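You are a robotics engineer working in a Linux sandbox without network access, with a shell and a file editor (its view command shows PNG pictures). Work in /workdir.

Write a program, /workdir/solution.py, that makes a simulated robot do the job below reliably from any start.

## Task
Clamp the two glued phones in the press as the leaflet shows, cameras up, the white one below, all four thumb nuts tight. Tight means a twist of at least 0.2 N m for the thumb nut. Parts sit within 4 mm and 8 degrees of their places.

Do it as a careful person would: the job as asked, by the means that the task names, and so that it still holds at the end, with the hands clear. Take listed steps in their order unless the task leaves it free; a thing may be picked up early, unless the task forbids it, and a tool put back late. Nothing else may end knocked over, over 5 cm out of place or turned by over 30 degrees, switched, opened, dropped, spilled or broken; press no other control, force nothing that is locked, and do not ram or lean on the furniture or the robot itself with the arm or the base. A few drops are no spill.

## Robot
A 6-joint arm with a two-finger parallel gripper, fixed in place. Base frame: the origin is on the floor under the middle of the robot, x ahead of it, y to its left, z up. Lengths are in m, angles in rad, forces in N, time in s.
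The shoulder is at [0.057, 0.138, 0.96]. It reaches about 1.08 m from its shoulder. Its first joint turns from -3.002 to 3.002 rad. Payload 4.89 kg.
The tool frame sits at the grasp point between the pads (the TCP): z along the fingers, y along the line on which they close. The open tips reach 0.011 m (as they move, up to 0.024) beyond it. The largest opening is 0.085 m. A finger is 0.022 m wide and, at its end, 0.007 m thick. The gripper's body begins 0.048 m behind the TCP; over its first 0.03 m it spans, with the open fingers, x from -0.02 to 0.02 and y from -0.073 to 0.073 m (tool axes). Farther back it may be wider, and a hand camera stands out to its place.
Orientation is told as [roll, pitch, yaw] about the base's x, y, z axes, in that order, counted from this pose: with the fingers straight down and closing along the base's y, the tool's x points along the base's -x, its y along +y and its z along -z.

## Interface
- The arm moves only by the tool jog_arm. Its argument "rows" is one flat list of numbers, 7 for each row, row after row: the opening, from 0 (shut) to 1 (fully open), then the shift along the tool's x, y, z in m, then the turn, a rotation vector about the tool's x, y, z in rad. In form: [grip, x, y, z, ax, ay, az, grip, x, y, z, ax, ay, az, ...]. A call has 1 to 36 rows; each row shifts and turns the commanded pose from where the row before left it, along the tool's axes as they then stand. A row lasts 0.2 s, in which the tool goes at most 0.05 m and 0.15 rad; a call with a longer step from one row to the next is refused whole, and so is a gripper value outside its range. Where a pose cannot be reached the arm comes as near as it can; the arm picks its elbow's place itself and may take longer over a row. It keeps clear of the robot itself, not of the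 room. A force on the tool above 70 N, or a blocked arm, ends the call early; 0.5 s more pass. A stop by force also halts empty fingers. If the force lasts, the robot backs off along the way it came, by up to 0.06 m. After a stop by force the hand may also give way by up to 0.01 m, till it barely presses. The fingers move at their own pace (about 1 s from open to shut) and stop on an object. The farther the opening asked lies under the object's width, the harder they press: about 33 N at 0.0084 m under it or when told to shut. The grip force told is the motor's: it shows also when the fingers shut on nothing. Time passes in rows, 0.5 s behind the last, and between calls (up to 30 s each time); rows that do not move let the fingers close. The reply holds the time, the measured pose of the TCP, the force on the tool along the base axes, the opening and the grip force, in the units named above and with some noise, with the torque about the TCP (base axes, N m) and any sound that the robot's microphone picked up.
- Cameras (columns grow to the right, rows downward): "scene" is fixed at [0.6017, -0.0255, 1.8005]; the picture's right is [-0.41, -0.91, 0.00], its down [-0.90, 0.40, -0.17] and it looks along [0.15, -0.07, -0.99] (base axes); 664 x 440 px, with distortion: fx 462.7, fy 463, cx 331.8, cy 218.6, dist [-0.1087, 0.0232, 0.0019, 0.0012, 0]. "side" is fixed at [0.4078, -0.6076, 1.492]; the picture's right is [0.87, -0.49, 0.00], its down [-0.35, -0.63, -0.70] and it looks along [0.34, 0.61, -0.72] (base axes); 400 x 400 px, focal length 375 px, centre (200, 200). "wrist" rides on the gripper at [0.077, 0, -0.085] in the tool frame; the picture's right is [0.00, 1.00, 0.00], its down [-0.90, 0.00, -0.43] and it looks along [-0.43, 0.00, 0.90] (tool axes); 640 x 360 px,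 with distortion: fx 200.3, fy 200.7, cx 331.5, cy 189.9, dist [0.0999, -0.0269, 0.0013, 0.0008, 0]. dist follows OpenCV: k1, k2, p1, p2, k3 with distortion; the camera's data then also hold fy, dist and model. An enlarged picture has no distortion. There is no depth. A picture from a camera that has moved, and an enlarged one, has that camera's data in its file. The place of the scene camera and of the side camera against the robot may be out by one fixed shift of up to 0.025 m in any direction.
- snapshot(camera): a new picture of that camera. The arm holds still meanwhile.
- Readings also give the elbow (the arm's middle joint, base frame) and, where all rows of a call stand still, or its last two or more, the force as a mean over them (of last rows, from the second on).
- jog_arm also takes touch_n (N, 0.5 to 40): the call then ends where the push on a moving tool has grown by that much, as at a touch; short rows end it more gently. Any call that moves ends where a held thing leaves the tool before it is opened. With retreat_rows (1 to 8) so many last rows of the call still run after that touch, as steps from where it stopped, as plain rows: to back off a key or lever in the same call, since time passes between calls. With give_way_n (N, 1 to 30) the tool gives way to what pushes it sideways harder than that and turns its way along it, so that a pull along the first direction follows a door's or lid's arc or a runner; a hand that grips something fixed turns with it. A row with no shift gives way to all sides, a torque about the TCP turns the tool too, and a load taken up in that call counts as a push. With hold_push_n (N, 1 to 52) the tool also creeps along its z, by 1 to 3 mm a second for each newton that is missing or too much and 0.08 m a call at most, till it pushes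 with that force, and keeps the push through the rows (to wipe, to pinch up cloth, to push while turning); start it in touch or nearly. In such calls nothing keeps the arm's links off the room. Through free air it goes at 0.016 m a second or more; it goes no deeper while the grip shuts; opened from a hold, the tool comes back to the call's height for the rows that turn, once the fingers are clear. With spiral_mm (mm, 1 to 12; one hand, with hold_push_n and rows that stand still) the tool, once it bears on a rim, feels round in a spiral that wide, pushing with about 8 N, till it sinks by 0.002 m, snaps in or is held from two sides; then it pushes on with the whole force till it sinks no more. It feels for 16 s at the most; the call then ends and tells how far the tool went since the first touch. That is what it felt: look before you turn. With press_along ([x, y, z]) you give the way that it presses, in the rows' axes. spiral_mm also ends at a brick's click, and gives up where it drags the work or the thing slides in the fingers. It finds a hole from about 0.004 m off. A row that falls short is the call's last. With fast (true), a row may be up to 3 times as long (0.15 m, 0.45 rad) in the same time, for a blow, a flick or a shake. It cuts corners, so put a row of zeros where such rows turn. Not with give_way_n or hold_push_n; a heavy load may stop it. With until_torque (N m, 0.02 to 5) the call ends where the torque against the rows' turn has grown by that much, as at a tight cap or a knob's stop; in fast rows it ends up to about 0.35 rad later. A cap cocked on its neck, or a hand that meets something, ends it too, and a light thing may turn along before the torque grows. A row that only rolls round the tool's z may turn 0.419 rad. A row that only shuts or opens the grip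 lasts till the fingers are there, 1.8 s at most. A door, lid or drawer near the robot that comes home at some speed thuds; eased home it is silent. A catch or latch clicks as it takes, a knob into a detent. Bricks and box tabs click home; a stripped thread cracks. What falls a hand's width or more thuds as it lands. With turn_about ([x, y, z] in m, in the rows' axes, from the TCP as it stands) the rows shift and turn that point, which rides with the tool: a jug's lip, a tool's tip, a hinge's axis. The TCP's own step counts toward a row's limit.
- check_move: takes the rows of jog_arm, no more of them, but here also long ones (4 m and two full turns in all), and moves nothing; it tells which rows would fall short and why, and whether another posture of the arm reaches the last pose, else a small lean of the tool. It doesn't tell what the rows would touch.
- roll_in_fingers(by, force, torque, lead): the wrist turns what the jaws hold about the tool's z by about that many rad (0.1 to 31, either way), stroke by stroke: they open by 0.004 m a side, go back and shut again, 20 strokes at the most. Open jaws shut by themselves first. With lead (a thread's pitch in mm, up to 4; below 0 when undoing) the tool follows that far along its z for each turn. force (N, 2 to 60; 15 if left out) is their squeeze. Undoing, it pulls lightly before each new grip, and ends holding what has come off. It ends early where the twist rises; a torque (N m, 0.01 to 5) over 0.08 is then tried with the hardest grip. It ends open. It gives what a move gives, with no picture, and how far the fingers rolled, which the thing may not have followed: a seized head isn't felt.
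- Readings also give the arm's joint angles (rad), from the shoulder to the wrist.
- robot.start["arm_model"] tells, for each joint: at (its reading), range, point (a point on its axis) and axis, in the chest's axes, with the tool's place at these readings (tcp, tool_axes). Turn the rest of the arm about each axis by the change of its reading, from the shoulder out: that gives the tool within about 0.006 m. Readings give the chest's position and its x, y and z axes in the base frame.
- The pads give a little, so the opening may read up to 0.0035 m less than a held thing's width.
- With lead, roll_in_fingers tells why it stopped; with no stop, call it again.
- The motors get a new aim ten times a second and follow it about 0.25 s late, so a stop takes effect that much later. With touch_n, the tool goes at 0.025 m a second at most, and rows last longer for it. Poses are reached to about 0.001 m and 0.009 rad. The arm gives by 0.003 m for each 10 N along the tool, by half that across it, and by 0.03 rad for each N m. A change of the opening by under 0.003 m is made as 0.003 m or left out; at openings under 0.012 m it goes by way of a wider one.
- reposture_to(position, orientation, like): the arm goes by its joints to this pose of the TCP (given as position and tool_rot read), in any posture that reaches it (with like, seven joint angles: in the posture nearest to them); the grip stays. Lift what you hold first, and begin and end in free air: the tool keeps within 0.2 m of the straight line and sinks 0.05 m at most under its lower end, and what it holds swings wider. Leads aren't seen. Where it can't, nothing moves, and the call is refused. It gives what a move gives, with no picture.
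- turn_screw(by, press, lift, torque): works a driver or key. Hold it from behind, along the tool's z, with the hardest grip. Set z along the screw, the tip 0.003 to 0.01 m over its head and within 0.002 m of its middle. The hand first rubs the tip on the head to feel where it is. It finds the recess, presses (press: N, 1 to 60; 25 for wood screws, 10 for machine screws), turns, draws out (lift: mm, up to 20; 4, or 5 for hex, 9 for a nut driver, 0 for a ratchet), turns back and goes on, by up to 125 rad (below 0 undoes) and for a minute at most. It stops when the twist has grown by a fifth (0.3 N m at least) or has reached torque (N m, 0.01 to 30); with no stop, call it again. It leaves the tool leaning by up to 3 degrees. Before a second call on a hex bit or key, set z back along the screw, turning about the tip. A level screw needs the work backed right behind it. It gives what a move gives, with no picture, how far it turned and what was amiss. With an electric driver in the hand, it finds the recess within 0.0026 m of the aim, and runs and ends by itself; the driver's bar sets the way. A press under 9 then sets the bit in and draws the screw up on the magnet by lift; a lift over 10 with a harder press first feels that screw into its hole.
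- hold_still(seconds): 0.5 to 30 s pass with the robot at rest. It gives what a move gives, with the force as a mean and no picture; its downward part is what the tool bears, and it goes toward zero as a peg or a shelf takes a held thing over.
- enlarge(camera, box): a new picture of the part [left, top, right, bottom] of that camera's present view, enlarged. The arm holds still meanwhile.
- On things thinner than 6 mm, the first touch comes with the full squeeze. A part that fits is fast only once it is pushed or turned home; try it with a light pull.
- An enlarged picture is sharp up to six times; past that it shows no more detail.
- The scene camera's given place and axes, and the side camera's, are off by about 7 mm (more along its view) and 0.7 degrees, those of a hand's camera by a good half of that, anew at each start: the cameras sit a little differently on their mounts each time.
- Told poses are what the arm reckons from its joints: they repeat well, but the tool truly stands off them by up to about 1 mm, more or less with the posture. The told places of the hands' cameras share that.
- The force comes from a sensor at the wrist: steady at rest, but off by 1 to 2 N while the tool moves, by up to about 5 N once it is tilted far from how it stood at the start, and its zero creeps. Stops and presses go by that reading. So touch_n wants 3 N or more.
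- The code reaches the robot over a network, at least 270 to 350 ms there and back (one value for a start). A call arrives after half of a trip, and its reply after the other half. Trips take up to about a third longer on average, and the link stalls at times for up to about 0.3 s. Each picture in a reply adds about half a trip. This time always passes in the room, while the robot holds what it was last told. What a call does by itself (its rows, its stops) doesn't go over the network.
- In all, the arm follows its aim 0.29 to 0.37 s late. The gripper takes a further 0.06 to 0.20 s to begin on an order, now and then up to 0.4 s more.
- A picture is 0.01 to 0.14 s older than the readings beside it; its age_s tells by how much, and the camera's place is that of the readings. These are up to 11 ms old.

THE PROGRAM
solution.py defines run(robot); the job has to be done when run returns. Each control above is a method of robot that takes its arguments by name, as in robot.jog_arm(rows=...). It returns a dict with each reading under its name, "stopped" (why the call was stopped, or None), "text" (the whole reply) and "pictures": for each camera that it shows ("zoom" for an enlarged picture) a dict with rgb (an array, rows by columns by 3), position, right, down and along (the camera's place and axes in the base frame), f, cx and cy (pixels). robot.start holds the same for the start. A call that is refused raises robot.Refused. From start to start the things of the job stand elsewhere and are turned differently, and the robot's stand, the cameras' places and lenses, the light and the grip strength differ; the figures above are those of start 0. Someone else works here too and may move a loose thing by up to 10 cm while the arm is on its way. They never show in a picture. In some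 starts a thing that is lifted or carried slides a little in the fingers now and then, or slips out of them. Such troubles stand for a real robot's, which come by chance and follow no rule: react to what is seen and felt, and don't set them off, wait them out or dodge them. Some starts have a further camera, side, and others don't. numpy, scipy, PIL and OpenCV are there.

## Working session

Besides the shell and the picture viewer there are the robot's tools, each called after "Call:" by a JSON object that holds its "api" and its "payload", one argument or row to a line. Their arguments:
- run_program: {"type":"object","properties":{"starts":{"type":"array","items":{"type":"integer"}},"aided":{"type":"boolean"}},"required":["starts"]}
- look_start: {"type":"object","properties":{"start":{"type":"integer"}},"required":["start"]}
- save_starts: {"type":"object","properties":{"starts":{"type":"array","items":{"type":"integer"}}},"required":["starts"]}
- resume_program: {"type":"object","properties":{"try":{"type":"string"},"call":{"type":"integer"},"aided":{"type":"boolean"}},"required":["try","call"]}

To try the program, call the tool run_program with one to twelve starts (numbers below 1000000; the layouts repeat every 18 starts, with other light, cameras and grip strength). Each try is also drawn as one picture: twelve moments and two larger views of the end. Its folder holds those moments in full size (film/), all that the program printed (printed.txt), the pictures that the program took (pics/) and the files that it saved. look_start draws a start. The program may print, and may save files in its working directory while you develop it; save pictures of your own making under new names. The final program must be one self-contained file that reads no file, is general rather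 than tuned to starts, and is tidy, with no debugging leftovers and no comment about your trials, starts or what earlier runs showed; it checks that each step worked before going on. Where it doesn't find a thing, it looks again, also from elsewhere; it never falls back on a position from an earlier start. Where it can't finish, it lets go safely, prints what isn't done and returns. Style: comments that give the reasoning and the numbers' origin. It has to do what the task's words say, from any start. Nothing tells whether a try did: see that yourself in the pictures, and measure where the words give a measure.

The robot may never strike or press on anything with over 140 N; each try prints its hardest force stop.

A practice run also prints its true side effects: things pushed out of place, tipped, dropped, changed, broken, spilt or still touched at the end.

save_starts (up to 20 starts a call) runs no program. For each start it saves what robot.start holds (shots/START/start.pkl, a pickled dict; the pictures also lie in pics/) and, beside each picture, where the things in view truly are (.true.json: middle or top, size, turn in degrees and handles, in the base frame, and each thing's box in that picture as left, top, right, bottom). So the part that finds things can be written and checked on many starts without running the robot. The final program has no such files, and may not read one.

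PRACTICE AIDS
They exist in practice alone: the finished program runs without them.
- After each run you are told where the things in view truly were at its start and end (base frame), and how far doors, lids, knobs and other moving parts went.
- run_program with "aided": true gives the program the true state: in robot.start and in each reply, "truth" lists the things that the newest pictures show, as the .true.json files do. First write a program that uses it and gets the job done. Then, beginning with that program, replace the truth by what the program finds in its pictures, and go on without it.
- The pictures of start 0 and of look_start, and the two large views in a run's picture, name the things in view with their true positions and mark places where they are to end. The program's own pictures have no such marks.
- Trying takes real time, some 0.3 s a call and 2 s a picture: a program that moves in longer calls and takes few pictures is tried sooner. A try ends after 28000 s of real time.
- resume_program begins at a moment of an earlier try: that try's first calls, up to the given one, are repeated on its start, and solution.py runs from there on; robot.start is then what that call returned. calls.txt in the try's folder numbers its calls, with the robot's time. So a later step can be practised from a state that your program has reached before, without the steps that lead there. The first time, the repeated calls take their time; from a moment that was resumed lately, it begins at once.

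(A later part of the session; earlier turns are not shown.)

```bash
cd /workdir && ls runs/010_start1 | head -8; grep -v "pose of\|stock" runs/010_start1/log.txt | cut -c1-170 | tail -62
```

```text
calls.txt
film
film.png
log.txt
pics
printed.txt
s001_base.jpg
s002_base.jpg
  52.0 sight stop pin 0.69 [ 0.3 -1.7 -0. ] [ 0.  0. -0.] s005
  54.5 sight stop pin 0.66 [ 0.3 -0.1 -0. ] [ 0.  0. -0.] s006
  60.2 gripped 0.01 [-0.2  0.2 58.9] [127.5 126.7   0.3] [0.0, 0.2, 0.9]
  64.6 held stop pin 0.62 [ 0.3 -0.7 -0.4] [-0.3  0.7 -0. ]
  64.6   steady 0.65 [-0.3 -0.7 -0. ] [-0.1 -0.1 -0. ] s007
  67.4 settle [-0.02 -0.25 -1.3 ]
  69.3 insert short -0.1 None [-0.8, 0.2, 5.4] 0.01
  73.1 === mount stop pin real 91
  75.9 sight stop pin 0.64 [ 0.4 -1.8  0. ] [ 0.  0. -0.] s008
  78.3 sight stop pin 0.67 [ 0.1  0.1 -0. ] [ 0.  0. -0.] s009
  84.0 gripped 0.01 [-0.6  0.  58.5] [127.4 126.7   0. ] [-0.2, 0.0, 1.0]
  89.2 held stop pin 0.68 [ 0.2 -0.6 -0.6] [-0.1  0.2 -0. ]
  89.2   steady 0.69 [-0.3 -0.6 -0. ] [-0.  -0.1  0. ] s010
  92.0 settle [-0.86  0.13 -0.38]
  94.7 settle [ 0.11 -0.07 -0.48]
  96.7 insert short -0.1 None [-0.2, 0.1, 3.3] 0.01
 100.1 === mount silicone pad real 131
 103.3 sight silicone pad 0.97 [1.  1.1 0. ] [ 0.   0.  -0.2] s011
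 105.8 sight silicone pad 0.97 [ 0.  -0.2  0.2] [ 0.  0. -0.] s012
 111.3 gripped 0.0552 [ 0.3 -0.2 22. ] [ -0.  179.9  -0. ] [-0.7, 0.3, 2.5]
 117.2 held silicone pad 0.75 [-0.5 -0.6  2. ] [-0.  -1.7 -0.8]
 117.2   steady 0.66 [-0.1  0.2 -0. ] [-0.  -0.1 -0.2] s013
 119.7 settle [ 0.15 -0.29 -0.43]
 122.4 settle [ 0.13 -0.27  0.28]
 125.2 settle [-0.17  0.33 -0.63]
 132.9 insert short -0.2 stopped in row 21: the force on the tool changed by as much as was asked; the commanded pose now lies on the row's line, as far along as the tool
 136.7 === mount white phone real 193
 139.6 sight white phone 0.96 [-2.2 -1.9  0.3] [ 0.   0.  -0.1] s014
 142.1 sight white phone 0.94 [ 0.4 -0.   0.2] [ 0.  0. -0.] s015
 147.5 gripped 0.0568 [ 0.5  0.2 21.5] [1.000e-01 1.799e+02 2.000e-01] [-0.3, 0.0, 1.0]
 152.7 held white phone 0.82 [ 2.3 -0.8 -0.7] [-0.1  0.  -0.1]
 152.7   steady 0.85 [ 0.4 -0.7  0. ] [-0.   0.4 -0.3] s016
 155.1 settle [-0.91  0.08 -0.21]
 157.8 settle [0.28 0.17 0.09]
 160.6 settle [ 0.18 -0.74  0.4 ]
 167.7 insert short 0.4 None [-0.9, -0.6, 2.2] 0.0568
 171.1 === mount silicone pad real 231
 173.7 sight silicone pad 0.98 [-0.2 -0.5 -0.1] [ 0.   0.  -0.2] s017
 176.2 sight silicone pad 0.96 [-0.1  0.1 -0. ] [ 0.   0.  -0.1] s018
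 182.3 gripped 0.0552 [ 0.3  1.  23.1] [179.8   0.5  -0. ] [1.3, -0.2, 3.5]
 187.1 held silicone pad 0.74 [ 2.2 -0.4  2.1] [-0.1 -2.1 -0.1]
 187.1   steady 0.57 [0.9 0.2 0. ] [-0.   0.3  0.7] s019
 189.5 settle [-0.06  0.29  0.6 ]
 193.7 insert short -0.1 None [-0.5, -0.1, 1.1] 0.0552
 197.1 === mount green phone real 252
 199.8 sight green phone 0.94 [2.6 2.2 0.2] [0.  0.  0.2] s020
 202.3 sight green phone 0.05 [-1.  -5.3  0. ] [ 0.   0.  -6.5] s021
 202.3 === mount green phone real 258
 216.1 sight green phone 0.94 [2.  1.  0.1] [0.  0.  0.2] s022
 218.7 sight green phone 0.73 [ 0.4  0.2 -0.1] [0.  0.  0.1] s023
 224.1 gripped 0.0572 [-0.1  0.2 24.2] [-180.    -0.4    0.4] [0.4, 0.2, 1.5]
 232.1 held green phone 0.87 [ 1.  -0.9 -0.4] [ 0.1 -0.   0.4]
 232.1   steady 0.71 [-0.3 -0.9 -0. ] [0.  0.2 0.3] s024
 234.0 LOST 0.048 [0.7883, -0.0294, 0.8536] time_s: 234.0
position: [0.7883, -0.0294, 0.8536]
tool_rot: [0.004, 0.0, 1.583]
contact_force: [0.0, -0.1, 0.6]
mean force: [0.15, -0.19, 0.53]
moment: [0.01, 0.02, -0.01]
gripper_width: 0.048
gripper
 235.6 === mount green phone real 286
```

View /workdir/runs/010_start0/film.png

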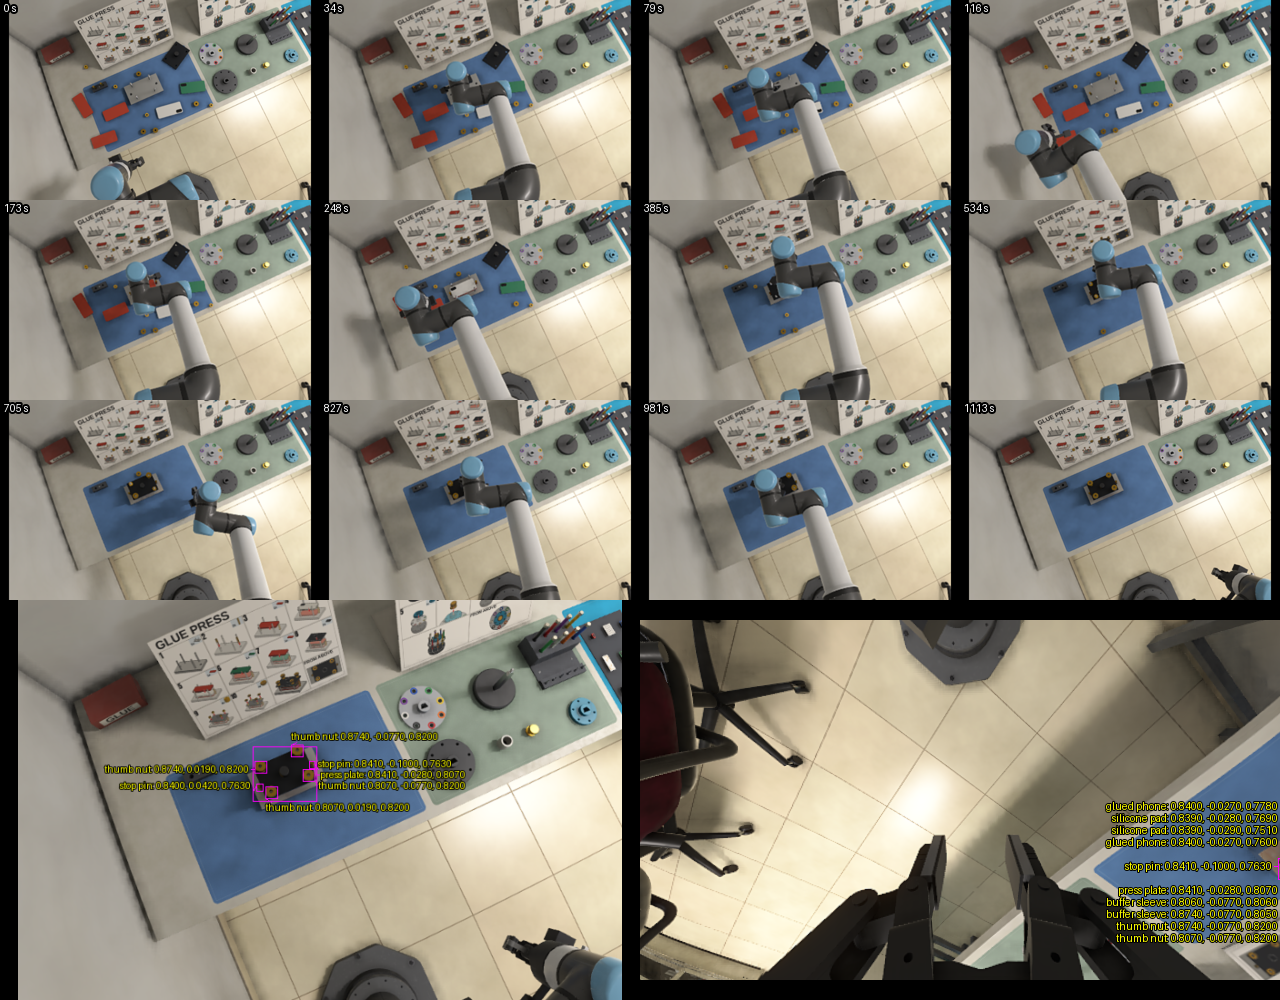

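```bash
cd /workdir && wc -l parts/*.py
```

```text
  181 parts/10_geometry.py
   16 parts/15_debug.py
  172 parts/20_vision.py
  161 parts/30_finding.py
  136 parts/40_arm.py
   91 parts/50_room.py
  287 parts/60_bench.py
  329 parts/70_job.py
 1373 total
```

```bash
cd /workdir && cat parts/10_geometry.py parts/15_debug.py parts/20_vision.py
```

```text
"""Clamp two glued phones in the glue press, step by step as its leaflet shows.

Order: two stop pins, pad, white phone, pad, green phone, pad, press plate, four
buffer sleeves, four thumb nuts.

The scene camera gives a rough map of the bench. The hand camera, calibrated on the
press base, measures each part before it is gripped and again in the fingers, and the
hand is then placed so that the part, not the tool, meets its seat.

Units are m, rad, N and s. A pose is a 4 x 4 matrix in the robot's base frame. A part's
own frame has its origin in the middle of its underside, x along its length and z up.
"""
import cv2
import numpy as np
from scipy.ndimage import map_coordinates
from scipy.spatial.transform import Rotation

MM = 1e-3
DEG = np.pi / 180


class Trouble(Exception):
    """A step that could not be done, in words for the final report."""


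# ---------------------------------------------------------------- geometry

def turn(vector):
    return Rotation.from_rotvec(vector).as_matrix()


def pose(position=(0, 0, 0), axes=None):
    frame = np.eye(4)
    frame[:3, 3] = position
    if axes is not None:
        frame[:3, :3] = axes
    return frame


def flat(x, y, z, yaw=0.0):
    return pose((x, y, z), turn([0, 0, yaw]))


def shifted(frame, by):
    return pose(frame[:3, 3] + by, frame[:3, :3])


def inverse(frame):
    return pose(-frame[:3, :3].T @ frame[:3, 3], frame[:3, :3].T)


def apply(frame, points):
    return np.asarray(points) @ frame[:3, :3].T + frame[:3, 3]


def nudge(six):
    """The pose change for a shift and a rotation vector."""
    return pose(six[:3], turn(six[3:]))


def yaw_of(frame):
    return np.arctan2(frame[1, 0], frame[0, 0])


def lean_of(frame):
    """The angle between a part's z and the vertical."""
    return np.arccos(np.clip(frame[2, 2], -1, 1))


def wrap(angle):
    return (angle + np.pi) % (2 * np.pi) - np.pi


def angle_between(a, b):
    return Rotation.from_matrix(a[:3, :3].T @ b[:3, :3]).magnitude()


def raised(frame, height):
    return shifted(frame, [0, 0, height])


def apart(a, b):
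    """The level distance between two poses."""
    return float(np.hypot(*(a[:2, 3] - b[:2, 3])))


def ring(radius, z, half=(0.0, 0.0), centre=(0.0, 0.0)):
    """Points round a circle or, with half sizes, round a rectangle with such corners."""
    angle = (np.arange(48) + 0.5) * np.pi / 24
    way = np.c_[np.cos(angle), np.sin(angle)]
    xy = radius * way + np.sign(way) * np.maximum(np.array(half) - radius, 0) + centre
    return np.c_[xy, np.full(len(xy), z)]


def in_mm(*sizes):
    return np.array(sizes) * MM


def slab(radius, height, bevel):
    return [ring(radius - inset, z, in_mm(64, 28.5) - inset)
            for z, inset in ((0, bevel), (bevel, 0), (height - bevel, 0), (height, bevel))]


def drum(radius, low, high, bevel):
    return [ring(radius - inset, z)
            for z, inset in ((low, bevel), (low + bevel, 0), (high - bevel, 0), (high, bevel))]


def block(size, *levels):
    return [ring(0, z, np.array(size[:2]) / 2) for z in levels]


class Kind:
    """A kind of part: its convex body, the sharp rims on its top, and how it is gripped."""

    def __init__(self, name, tint, size, body, rims=(), width=None, tip_height=None):
        self.name = name
        self.tint = tint
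        self.size = size
        self.body = np.vstack(body)
        self.rims = rims
        self.round = size[0] == size[1]
        self.width = width or size[1]    # as the gripper reads it
        self.tip_height = tip_height     # of the finger tips over the part's underside


# ---------------------------------------------------------------- the kit

# All sizes are measured in calibrated hand camera pictures. The press's x points to the
# right as seen from the robot, its y to the leaflet; heights count from the bench top.
BASE_SIZE = in_mm(180.3, 100.3, 18)
PIN_HOLES = in_mm((-70, 0, 6), (70, 0, 6))                 # where a seated pin's foot is
RACK_SIZE = in_mm(80, 28, 18)
RACK_HOLES = in_mm((-20, 0, 4), (20, 0, 4))
STUDS = in_mm((48, 33.5), (-48, -33.5), (-48, 33.5), (48, -33.5))    # in crosswise order
STUD_SIZE = in_mm(8, 8, 92.6)
THREAD_PITCH = 1.25 * MM                                   # M8
PLATE_SIZE = in_mm(132, 90.4, 6)
KNOB_SIZE = in_mm(24, 24, 32)
PHONE_LENS = in_mm(-45, 16, 10)                            # far left corner in the leaflet

BASE = Kind("press base", "grey", BASE_SIZE, block(BASE_SIZE, BASE_SIZE[2]))
RACK = Kind("pin rack", "dark", RACK_SIZE, block(RACK_SIZE, 0, RACK_SIZE[2]))
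PAD = Kind("silicone pad", "red", in_mm(128, 57, 8), slab(*in_mm(7, 8, 1)),
           width=55 * MM, tip_height=1.5 * MM)
WHITE, GREEN = (Kind(f"{tint} phone", tint, in_mm(128, 57, 10), slab(*in_mm(7.5, 10, 1.8)),
                     tip_height=1.7 * MM) for tint in ("white", "green"))
PLATE = Kind("press plate", "dark", PLATE_SIZE, block(PLATE_SIZE, 0, PLATE_SIZE[2]),
             [ring(5.1 * MM, PLATE_SIZE[2], centre=stud) for stud in STUDS],
             width=KNOB_SIZE[0], tip_height=11 * MM)
PIN = Kind("stop pin", "brass", in_mm(10, 10, 54), drum(*in_mm(5, 0, 54, 1.2)),
           [ring(3.7 * MM, 54 * MM)], tip_height=36 * MM)
SLEEVE = Kind("buffer sleeve", "brass", in_mm(18, 18, 14), drum(*in_mm(9.1, 0, 14, 0.8)),
              [ring(4.4 * MM, 14 * MM)], tip_height=2.5 * MM)
NUT = Kind("thumb nut", "brass", in_mm(27, 27, 15), drum(*in_mm(13.1, 5, 15, 0.4)),
           [ring(4.3 * MM, 15 * MM)], width=26 * MM, tip_height=3 * MM)


class Part:
    """A part and its pose: on the bench, or in the hand's frame while it is held."""

    def __init__(self, kind, frame):
        self.kind = kind
        self.frame = frame
        self.lens_evidence = 0.0

    def outline(self):
        return apply(self.frame, self.kind.body)

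    def solids(self):
        sizes = [self.kind.size] + [KNOB_SIZE] * (self.kind is PLATE)
        return [(self.frame, size) for size in sizes]

    def note_lens(self, view, hand=np.eye(4)):
        """Turn a phone's frame end for end if its lens is seen at the other end."""
        if self.kind in (WHITE, GREEN):
            # Glare can whiten the lens in one view, so all views count together.
            self.lens_evidence += lens_end(view, hand @ self.frame)
            if self.lens_evidence < 0:
                self.frame = self.frame @ flat(0, 0, 0, np.pi)
                self.lens_evidence *= -1
import time as _time  #DBG
_DBG = {"arm": None, "n": 0, "t0": _time.time()}  #DBG
def log(*a):  #DBG
    t = _DBG["arm"].reading["time_s"] if _DBG["arm"] else 0  #DBG
    with open("log.txt", "a") as f: print(f"{t:6.1f}", *a, file=f)  #DBG
def show(f):  #DBG
    return f"{np.round(f[:3, 3] / MM, 1)} {np.round(Rotation.from_matrix(f[:3, :3]).as_rotvec() / DEG, 1)}"  #DBG
def sketch(view, items, tag):  #DBG
    im = np.clip(view.rgb[:, :, ::-1], 0, 255).astype(np.uint8).copy()  #DBG
    im[view.clear == 0, 1] = np.minimum(im[view.clear == 0, 1].astype(int) + 25, 255)  #DBG
    for kind, fr in items:  #DBG
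        for u in view.project(apply(fr, contour(view, kind, fr)[0])):  #DBG
            if abs(u).max() < 5000: cv2.circle(im, (int(round(u[0])), int(round(u[1]))), 1, (255, 0, 255), -1)  #DBG
    _DBG["n"] += 1  #DBG
    cv2.imwrite(f"s{_DBG['n']:03d}_{tag.replace(' ', '_')}.jpg", im)  #DBG
    return f"s{_DBG['n']:03d}"  #DBG


# ---------------------------------------------------------------- pictures

class View:
    """A picture with its camera. `mount` corrects the told pose, `gain` the colour cast."""

    def __init__(self, picture, mount, gain=1.0):
        self.rgb = (picture["rgb"] * gain).astype(np.float32)
        self.soft = cv2.GaussianBlur(self.rgb, (0, 0), 0.8)
        axes = np.array([picture["right"], picture["down"], picture["along"]], float).T
        self.told = pose(picture["position"], Rotation.from_matrix(axes).as_matrix())
        self.camera = self.told @ mount
        self.focal = np.array([picture["f"], picture.get("fy", picture["f"])], float)
        # The told centre counts from the picture's corner, arrays from a pixel's middle.
        self.centre = np.array([picture["cx"], picture["cy"]], float) - 0.5
        self.dist = picture.get("dist")
        self.clear = np.ones(self.rgb.shape[:2], np.uint8)

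    def project(self, points, camera=None):
        camera = self.camera if camera is None else camera
        local = (np.asarray(points) - camera[:3, 3]) @ camera[:3, :3]
        xy = local[..., :2] / np.maximum(local[..., 2:], 1 * MM)
        if self.dist is not None:
            k1, k2, p1, p2, k3 = self.dist
            x, y = xy[..., 0], xy[..., 1]
            r2 = x * x + y * y
            held = np.minimum(r2, 3.5)   # the polynomial folds back beyond the picture
            gain = 1 + held * (k1 + held * (k2 + held * k3))
            xy = np.stack([x * gain + 2 * p1 * x * y + p2 * (r2 + 2 * x * x),
                           y * gain + 2 * p2 * x * y + p1 * (r2 + 2 * y * y)], -1)
        return xy * self.focal + self.centre

    def scale(self, point):
        """Pixels per metre at a point."""
        return self.focal[0] / max((point - self.camera[:3, 3]) @ self.camera[:3, 2], 0.02)

    def margin(self, point):
        """How far inside the picture's border a point is seen, in pixels."""
        uv = self.project(point)
        return min(*uv, *(self.clear.shape[::-1] - uv))

    def hide(self, corners):
        """Mark what lies behind a convex body as unseen."""
        outline = cv2.convexHull(np.clip(self.project(corners), -2e4, 2e4).astype(np.int32))
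        cv2.fillConvexPoly(self.clear, outline, 0)

    def sees(self, uv):
        height, width = self.clear.shape
        u, v = np.rint(uv[..., 0]).astype(int), np.rint(uv[..., 1]).astype(int)
        inside = (u > 1) & (u < width - 2) & (v > 1) & (v < height - 2)
        return inside & (self.clear[np.clip(v, 0, height - 1), np.clip(u, 0, width - 1)] > 0)

    def sample(self, uv):
        return np.stack([map_coordinates(self.soft[..., c], [uv[..., 1], uv[..., 0]], order=1,
                                         mode="nearest") for c in range(3)], -1)

    def colour(self, frame, points):
        """The median colour at those of a part's points that are in view, or None."""
        uv = self.project(apply(frame, points))
        uv = uv[self.sees(uv)]
        return np.median(self.sample(uv), 0) if len(uv) > len(points) / 4 else None


def contour(view, kind, frame, count=160):
    """Points (part frame) on the edges that the view should show, with their normals."""
    uv = view.project(apply(frame, kind.body)).astype(np.float32)
    loops = [(kind.body[cv2.convexHull(uv, returnPoints=False)[:, 0]], count)]
    if frame[:3, 2] @ (view.camera[:3, 3] - frame[:3, 3]) > 0.03:
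        loops += [(rim, count // 3 // len(kind.rims)) for rim in kind.rims]
    points, normals = [], []
    for loop, number in loops:
        loop = np.vstack([loop, loop[:1]])
        step = np.diff(view.project(apply(frame, loop)), axis=0)
        length = np.linalg.norm(step, axis=1) + 1e-9
        run = np.r_[0, np.cumsum(length)]
        at = (np.arange(number) + 0.5) / number * run[-1]
        i = np.searchsorted(run, at) - 1
        points.append(loop[i] + (loop[i + 1] - loop[i]) * ((at - run[i]) / length[i])[:, None])
        normals.append(np.c_[step[i, 1], -step[i, 0]] / length[i, None])
    return np.vstack(points), np.vstack(normals)


def find_edges(view, uv, normals, reach):
    """The colour step on each normal within `reach` pixels: its place and if it is there."""
    steps = np.linspace(-reach, reach, 2 * int(min(max(2 * reach, 6), 24)) + 1)
    across = normals[:, None] * steps[None, :, None] + uv[:, None]
    ahead = view.sample(across + 0.6 * normals[:, None])
    behind = view.sample(across - 0.6 * normals[:, None])
    slope = np.linalg.norm(ahead - behind, axis=2)
    peak = (slope[:, 1:-1] >= slope[:, :-2]) & (slope[:, 1:-1] >= slope[:, 2:])
    # Of two steps of like strength the nearer is meant.
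    best = np.argmax(peak * slope[:, 1:-1] * (1 - 0.6 * (steps[1:-1] / reach) ** 2), 1) + 1
    row = np.arange(len(uv))
    low, top, high = (slope[row, best + k] for k in (-1, 0, 1))
    offset = steps[best] + (steps[1] - steps[0]) * np.clip(
        0.5 * (low - high) / np.minimum(low - 2 * top + high, -1e-6), -1, 1)
    # Grain alone gives steps of about 2 levels, more in bright places.
    level = ahead[row, best].mean(1)
    found = peak[row, best - 1] & (top > 3.5 + 0.025 * level) & view.sees(uv)
    return uv + normals * offset[:, None], found


def solve(misses, spread, start, width):
    """Robust least squares for misses(x) (in m), x being held near 0 by its `spread`."""
    free = np.flatnonzero(spread)
    x = np.array(start, float)
    for _ in range(4):
        miss = misses(x)
        slopes = np.stack([(misses(x + 1e-5 * np.eye(len(x))[i]) - miss) / 1e-5 for i in free], 1)
        # Neighbouring edge points share their errors: each counts as good to 1 mm only.
        weight = 1 / (1 + (miss / width) ** 2) / MM ** 2
        hold = 1 / spread[free] ** 2
        x[free] -= np.linalg.solve(slopes.T @ (slopes * weight[:, None]) + np.diag(hold),
                                   slopes.T @ (weight * miss) + hold * x[free])
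    return x


def best_guess(view, kind, frame, pivot, guesses, grain):
    """Of many changes to a part's pose, the one that lays its edges on the picture's."""
    shrink = min(1.0, 1.5 / (view.scale(frame[:3, 3]) * grain))
    small = cv2.resize(view.rgb, None, fx=shrink, fy=shrink, interpolation=cv2.INTER_AREA)
    small = cv2.GaussianBlur(np.log(small + 25), (0, 0), 0.8)
    down, right = np.gradient(small, axis=(0, 1))
    points, normals = contour(view, kind, frame, 90)
    points = apply(inverse(pivot) @ frame, points)
    moved = np.einsum("gij,pj->gpi", turn(guesses[:, 3:]), points) + guesses[:, None, :3]
    uv = view.project(apply(pivot, moved))
    seen = view.sees(uv)
    u, v = (np.clip(np.rint((uv[..., i] + 0.5) * shrink - 0.5), 0, small.shape[1 - i] - 1)
            .astype(int) for i in (0, 1))
    slope = np.linalg.norm(right[v, u] * normals[:, :1] + down[v, u] * normals[:, 1:], axis=2)
    score = (seen * slope / (slope + 0.12)).sum(1) / np.maximum(seen.sum(1), 0.5 * len(points))
    span = np.maximum(np.abs(guesses).max(0), 1e-9)
    return guesses[np.argmax(score * (1 - 0.08 * np.linalg.norm(guesses / span, axis=1)))]


def grid(**ranges):
    """All pose changes within the given (lowest, highest, step) of x, y, z, pitch and yaw."""
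    axes = [np.arange(ranges[name][0], ranges[name][1] + 1e-9, ranges[name][2])
            if name in ranges else [0.0] for name in ("x", "y", "z", "roll", "pitch", "yaw")]
    return np.stack(np.meshgrid(*axes), -1).reshape(-1, 6)


def fit(view, kind, frame, spread, guesses, pivot, grain=1 * MM):
    """Lay a part's edges on the picture's. Gives its pose and the share of edges that fit.

    The part is moved along and about the axes of `pivot`: first by the best of `guesses`,
    then finely. `spread` tells how far off each of the six may be (0: known).
    """
    scale = view.scale(frame[:3, 3])
    fine = max(0.35 * MM, 0.7 / scale)

    def placed(x):
        return pivot @ nudge(x) @ inverse(pivot) @ frame

    x = best_guess(view, kind, frame, pivot, guesses, grain)
    for reach in (2.5 * grain, 1.5 * grain, 2.5 * fine, 2 * fine):
        reach = max(reach, 2 * fine)
        points, normals = contour(view, kind, placed(x))
        uv = view.project(apply(placed(x), points))
        seen = view.sees(uv)
        edges, found = find_edges(view, uv, normals, reach * scale)
        if found.sum() < 20:
            return frame, 0.0

        def misses(y):
            off = view.project(apply(placed(y), points[found])) - edges[found]
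            return (off * normals[found]).sum(1) / scale

        x = solve(misses, np.array(spread, float), x, reach / 4)
    return placed(x), float((np.abs(misses(x)) < fine).sum() / max(seen.sum(), 0.45 * len(seen)))
```

```bash
cd /workdir && cat parts/30_finding.py parts/40_arm.py
```

```text
# ---------------------------------------------------------------- finding parts

# Each camera is balanced so that the blue mat has this colour. Then the ranges of
# ln(red / green), ln(green / blue) and the mean ln(level) below tell the parts apart.
MAT_COLOUR = np.array([60, 84, 113])
TINTS = {
    "blue": ((-0.6, -0.16), (-0.6, -0.13), (3.5, 5.4)),
    "grey": ((-0.12, 0.12), (-0.12, 0.14), (4.15, 6.5)),
    "white": ((-0.07, 0.06), (-0.07, 0.09), (5.0, 6.5)),
    "dark": ((-0.17, 0.12), (-0.17, 0.14), (1.0, 4.15)),
    "red": ((0.55, 1.5), (0.0, 0.8), (3.3, 5.4)),
    "green": ((-1.3, -0.28), (0.1, 0.7), (3.5, 5.4)),
    "brass": ((0.07, 0.45), (0.42, 2.5), (3.2, 5.7)),
}


def likeness(rgb, tint):
    """How well colours match a tint, from 0 to 1."""
    log = np.log(rgb + 6.0)
    values = (log[..., 0] - log[..., 1], log[..., 1] - log[..., 2], log.mean(-1))
    like = 1.0
    for value, (low, high), blur in zip(values, TINTS[tint], (0.06, 0.08, 0.2)):
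        like = like * np.clip(np.minimum(value - low, high - value) / blur + 0.5, 0, 1)
    return like


def largest_patch(mask):
    count, labels = cv2.connectedComponents(mask.astype(np.uint8))
    return labels == 1 + np.argmax(np.bincount(labels.ravel(), minlength=count + 1)[1:])


def mat_pixels(view):
    mat = largest_patch(likeness(view.soft, "blue") > 0.5)
    return mat if mat.mean() > 0.01 else None


def tint_share(view, kind, frame):
    """The share of a part's face that has the part's tint in a view."""
    middle = kind.body.mean(0)
    points = middle + (kind.body - middle) * np.where(np.arange(len(kind.body)) % 2, 0.55, 0.8)[:, None]
    uv = view.project(apply(frame, points))
    uv = uv[view.sees(uv)]
    return float(likeness(view.sample(uv), kind.tint).mean()) if len(uv) > 10 else 0.0


def tint_map(views, tint, centre, half, cell):
    """A level square seen from above: its points, and their likeness to a tint."""
    ticks = np.arange(-half, half, cell)
    x, y = np.meshgrid(ticks, ticks)
    points = np.stack([x, y, np.zeros_like(x)], -1) + centre
    total, count = np.zeros_like(x), np.zeros_like(x)
    for view in views:
        uv = view.project(points).clip(-10, 1e4).astype(np.float32)
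        seen = view.sees(uv)
        total += seen * likeness(cv2.remap(view.soft, uv[..., 0], uv[..., 1], cv2.INTER_LINEAR), tint)
        count += seen
    return points, (total / np.maximum(count, 1)).astype(np.float32)


def patches(views, kind, rest, centre, half):
    """Poses at which a patch of a part's tint has the part's outline, the best first.

    `rest` is the part's pose when it lies on a bench at the origin.
    """
    cell = 2.5 * MM if kind.size[1] > 0.04 else 1.5 * MM
    body = apply(rest, kind.body)
    points, like = tint_map(views, kind.tint, centre + [0, 0, body[:, 2].mean()], half, cell)
    yaws = np.arange(0, np.pi, np.pi if kind.round and abs(rest[2, 2]) > 0.9 else 6 * DEG)
    radius = int(np.linalg.norm(body[:, :2], axis=1).max() / cell) + 6
    scores = []
    for yaw in yaws:
        outline = apply(flat(0, 0, 0, yaw), body)[:, :2] / cell + radius
        outside = np.ones((2 * radius + 1,) * 2, np.uint8)
        cv2.fillConvexPoly(outside, cv2.convexHull(np.rint(outline).astype(np.int32)), 0)
        gap = cv2.distanceTransform(outside, cv2.DIST_L2, 3)
        inside, band = gap == 0, (gap > 1.5) & (gap < 4.5)
        scores.append(cv2.filter2D(like, -1, inside / inside.sum() - band / band.sum()))
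    score, best = np.max(scores, 0), np.argmax(scores, 0)
    found = []
    while score.max() > 0.4 and len(found) < 24:
        row, column = np.unravel_index(np.argmax(score), score.shape)
        frame = flat(*points[row, column, :2], centre[2], yaws[best[row, column]]) @ rest
        found.append((float(score[row, column]), frame))
        # No second part can have its middle within half a width of this one.
        outline = (apply(frame, kind.body) - points[0, 0])[:, :2] / cell
        outline = cv2.convexHull(np.rint(outline).astype(np.int32))
        cv2.fillConvexPoly(score, outline, 0)
        cv2.polylines(score, [outline], True, 0, int(0.8 * kind.size[1] / cell))
        score[row, column] = 0
    return found


def refine(view, kind, frame, leeway, depth=1 * MM):
    """Fit a resting part that may be `leeway` off. Gives its pose and a score up to 1."""
    level = flat(*frame[:3, 3], yaw_of(frame) if abs(frame[2, 2]) > 0.7 else 0)
    grain = max(1 * MM, 1 / view.scale(frame[:3, 3]), leeway / 10)
    ranges = {name: (-leeway, leeway, grain) for name in "xy"}
    if kind.size[0] > 0.1:
        # Shifted along its length, a long part still fits its two long edges.
        ranges["x"] = (-3 * leeway, 3 * leeway, 1.5 * grain)
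    turns = not kind.round or abs(frame[2, 2]) < 0.9
    if turns:
        ranges["yaw"] = (-6 * DEG, 6 * DEG, 1.5 * DEG)
    frame, share = fit(view, kind, frame, [leeway, leeway, depth, 0, 0, 0.1 * turns],
                       grid(**ranges), level, grain)
    return frame, share * min(1.0, 0.25 + 1.5 * tint_share(view, kind, frame))


def find(views, kind, centre, half, rest=np.eye(4), depth=2 * MM):
    """All parts of a kind within `half` of a point of the bench, as (score, pose).

    Real parts score 0.45 and more; the leaflet's drawings and other look-alikes stay
    near 0.3.
    """
    found = []
    for match, frame in patches(views, kind, rest, centre, half):
        frame, score = refine(best_view(views, frame), kind, frame, 6 * MM, depth)
        found.append((match * score, frame))
    return sorted((pair for pair in found if pair[0] > 0.3), key=lambda pair: -pair[0])


def lens_end(view, frame):
    """How much darker a phone is at its lens than at the opposite corner (a log ratio)."""
    patch = ring(4 * MM, 0, in_mm(9, 4))
    here, there = (view.colour(frame, patch + PHONE_LENS * [side, side, 1]) for side in (1, -1))
    if here is None or there is None:
        return 0.0
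    return float(np.log((there[1] + 6) / (here[1] + 6)))


def best_view(views, frame):
    return max(views, key=lambda view: view.margin(frame[:3, 3]))


def mat_corners(views, press):
    """The mat's lowest and highest x and y in the press's frame."""
    points, like = tint_map(views, "blue", press[:3, 3], 0.45, 3 * MM)
    local = apply(inverse(press), points[largest_patch(like > 0.5)])
    return np.percentile(local[:, :2], (0.3, 99.7), axis=0)


def adjust(press, sights):
    """The press's place and the hand camera's mounting error that suit all views of it."""
    edges = []
    for view, frame in sights:
        points, normals = contour(view, BASE, frame, 240)
        uv, found = find_edges(view, view.project(apply(frame, points)), normals, 2.0)
        edges.append((view, points[found], normals[found], uv[found]))

    def misses(x):
        frame, mount = press @ flat(x[0], x[1], 0, x[2]), nudge(x[3:])
        return np.concatenate([
            ((view.project(apply(frame, points), view.told @ mount) - uv) * normals).sum(1)
            / view.scale(press[:3, 3]) for view, points, normals, uv in edges])

    x = np.zeros(9)
    spread = np.array([0.01, 0.01, 0.1, 0.005, 0.005, 0.005, 0.01, 0.01, 0.01])
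    for width in in_mm(3, 0.8, 0.3):
        x = solve(misses, spread, x, width)
    log("adjust median miss %.2f" % (np.median(np.abs(misses(x))) / MM))  #DBG
    return press @ flat(x[0], x[1], 0, x[2]), nudge(x[3:])
# ---------------------------------------------------------------- the arm

DOWN = np.diag([-1.0, 1.0, -1.0])    # the tool's axes, straight down at yaw 0
FULL_OPENING = 85 * MM
ROLL_LIMIT = 2.9                     # the last joint ends at 3.05


def tip_reach(opening):
    """How far the tips stand beyond the TCP: 11 mm open, 24 mm shut, on 57.5 mm links."""
    return np.sqrt((57.5 * MM) ** 2 - (opening / 2 - 5.7 * MM) ** 2) - 33 * MM


def hand_pose(position, yaw, lean=(0, 0, 0)):
    return pose(position, turn([0, 0, yaw]) @ turn(lean) @ DOWN)


def yaw_and_lean(hand):
    """The inverse of hand_pose."""
    axis = np.cross([0, 0, -1], hand[:3, 2])
    lean = axis / max(np.linalg.norm(axis), 1e-9) * np.arccos(np.clip(-hand[2, 2], -1, 1))
    yaw = yaw_of(turn(-lean) @ hand[:3, :3] @ DOWN)
    return yaw, turn([0, 0, -yaw]) @ lean


class Arm:
    """Moves the hand to poses. jog_arm takes steps, so the commanded pose is kept here."""

    def __init__(self, robot):
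        self.robot = robot
        self.reading = robot.start
        self.aim = self.measured()
        self.opening = FULL_OPENING
        model = robot.start["arm_model"]
        column, shoulder, _, elbow, wrist, knuckle, flange = np.array(model["point"])
        across = np.array(model["axis"][1])
        self.shoulder = column + robot.start["chest position"]
        self.offset = (knuckle - column) @ across
        self.span = sum(np.linalg.norm(np.cross(link, across))
                        for link in (elbow - shoulder, wrist - elbow))
        roll_axis = np.array(model["axis"][6])
        self.wrist_link = np.linalg.norm(np.cross(flange - knuckle, roll_axis))
        self.hand_length = (model["tcp"] - knuckle) @ roll_axis

    def measured(self):
        axes = Rotation.from_euler("xyz", self.reading["tool_rot"]).as_matrix() @ DOWN
        return pose(self.reading["position"], axes)

    def posture(self, hand):
        """For a pose of the hand: the reach to spare, and the first and last joint's angle."""
        z = hand[:3, 2]
        wrist = hand[:3, 3] - self.hand_length * z - self.shoulder
        radius = max(np.hypot(*wrist[:2]), self.offset)
        first = np.arctan2(wrist[1], wrist[0]) - np.arcsin(self.offset / radius)
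        across = np.array([-np.sin(first), np.cos(first), 0])
        link = np.cross(z, across)
        end = wrist - self.offset * across - self.wrist_link * link / np.linalg.norm(link)
        last = np.arctan2(np.cross(across, hand[:3, 1]) @ z, across @ hand[:3, 1])
        return self.span - np.linalg.norm(end), first, last

    def bearing(self, point):
        """The direction of a point from the arm's first axis."""
        return np.arctan2(point[1] - self.shoulder[1], point[0] - self.shoulder[0])

    def within_reach(self, hand):
        """The pose, drawn in towards the robot as far as need be."""
        bearing = self.bearing(hand[:3, 3])
        while self.posture(hand)[0] < 4 * MM:
            hand = shifted(hand, -2 * MM * np.array([np.cos(bearing), np.sin(bearing), 0]))
        return hand

    def send(self, poses, openings=None, **guards):
        """Go through the poses, a row each. Gives why the arm stopped, or None."""
        openings = openings or [self.opening] * len(poses)
        for first in range(0, len(poses), 36):
            rows = []
            for goal, self.opening in list(zip(poses, openings))[first:first + 36]:
                step = inverse(self.aim) @ goal
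                rows += [self.opening / FULL_OPENING, *step[:3, 3],
                         *Rotation.from_matrix(step[:3, :3]).as_rotvec()]
                self.aim = goal
            self.reading = self.robot.jog_arm(rows=[round(float(x), 9) for x in rows], **guards)
            if self.reading["stopped"]:
                break
        # A stop resets the commanded pose, and so does a row that falls short.
        if self.reading["stopped"] or not self.is_at(self.aim):
            self.aim = self.measured()
        return self.reading["stopped"]

    def is_at(self, hand):
        here = self.measured()
        return (np.linalg.norm((here - hand)[:3, 3]) < 4 * MM
                and angle_between(here, hand) < 2 * DEG)

    def move(self, goal, step=36 * MM, rest=0, **guards):
        """Go straight to a pose, turning the way round that the last joint allows."""
        ends = (self.aim, goal)
        (yaw, lean), (last_yaw, last_lean) = map(yaw_and_lean, ends)
        twist, last_twist = (first - last for _, first, last in map(self.posture, ends))
        swing = last_twist - twist + wrap(last_yaw - yaw - last_twist + twist)
        way = goal[:3, 3] - self.aim[:3, 3]
        length = np.linalg.norm(way)
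        angle = abs(swing) + np.linalg.norm(last_lean - lean)
        count = int(max(length / step, angle / 0.14)) + 1
        shares = list(np.arange(1, count + 1) / count)
        # A long row is only followed to 1 mm; after a last row of 4 mm it is 0.2 mm.
        if length / count > 8 * MM:
            shares.insert(-1, 1 - 4 * MM / length)
        poses = [self.within_reach(hand_pose(self.aim[:3, 3] + share * way, yaw + share * swing,
                                             lean + share * (last_lean - lean)))
                 for share in shares]
        return self.send(poses + poses[-1:] * rest, **guards)

    def settle(self, goal, point):
        """Come down to a pose so exactly that a point of the hand is within 0.3 mm."""
        for _ in range(3):
            if self.move(goal, rest=2):
                return
            miss = apply(self.measured(), point) - apply(goal, point)
            log("settle", np.round(miss / MM, 2))  #DBG
            if np.hypot(*miss[:2]) < 0.3 * MM:
                return
            self.aim = self.measured()
            self.move(raised(goal, 4 * MM))
        self.move(goal)

    def grip(self, opening):
        return self.send([self.aim], [float(np.clip(opening, 0, FULL_OPENING))])

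    def use(self, skill, **arguments):
        """Call one of the robot's own skills, after which the commanded pose is unknown."""
        self.reading = skill(**arguments)
        self.aim = self.measured()
        return self.reading

    def width(self):
        return self.reading["gripper_width"]
```

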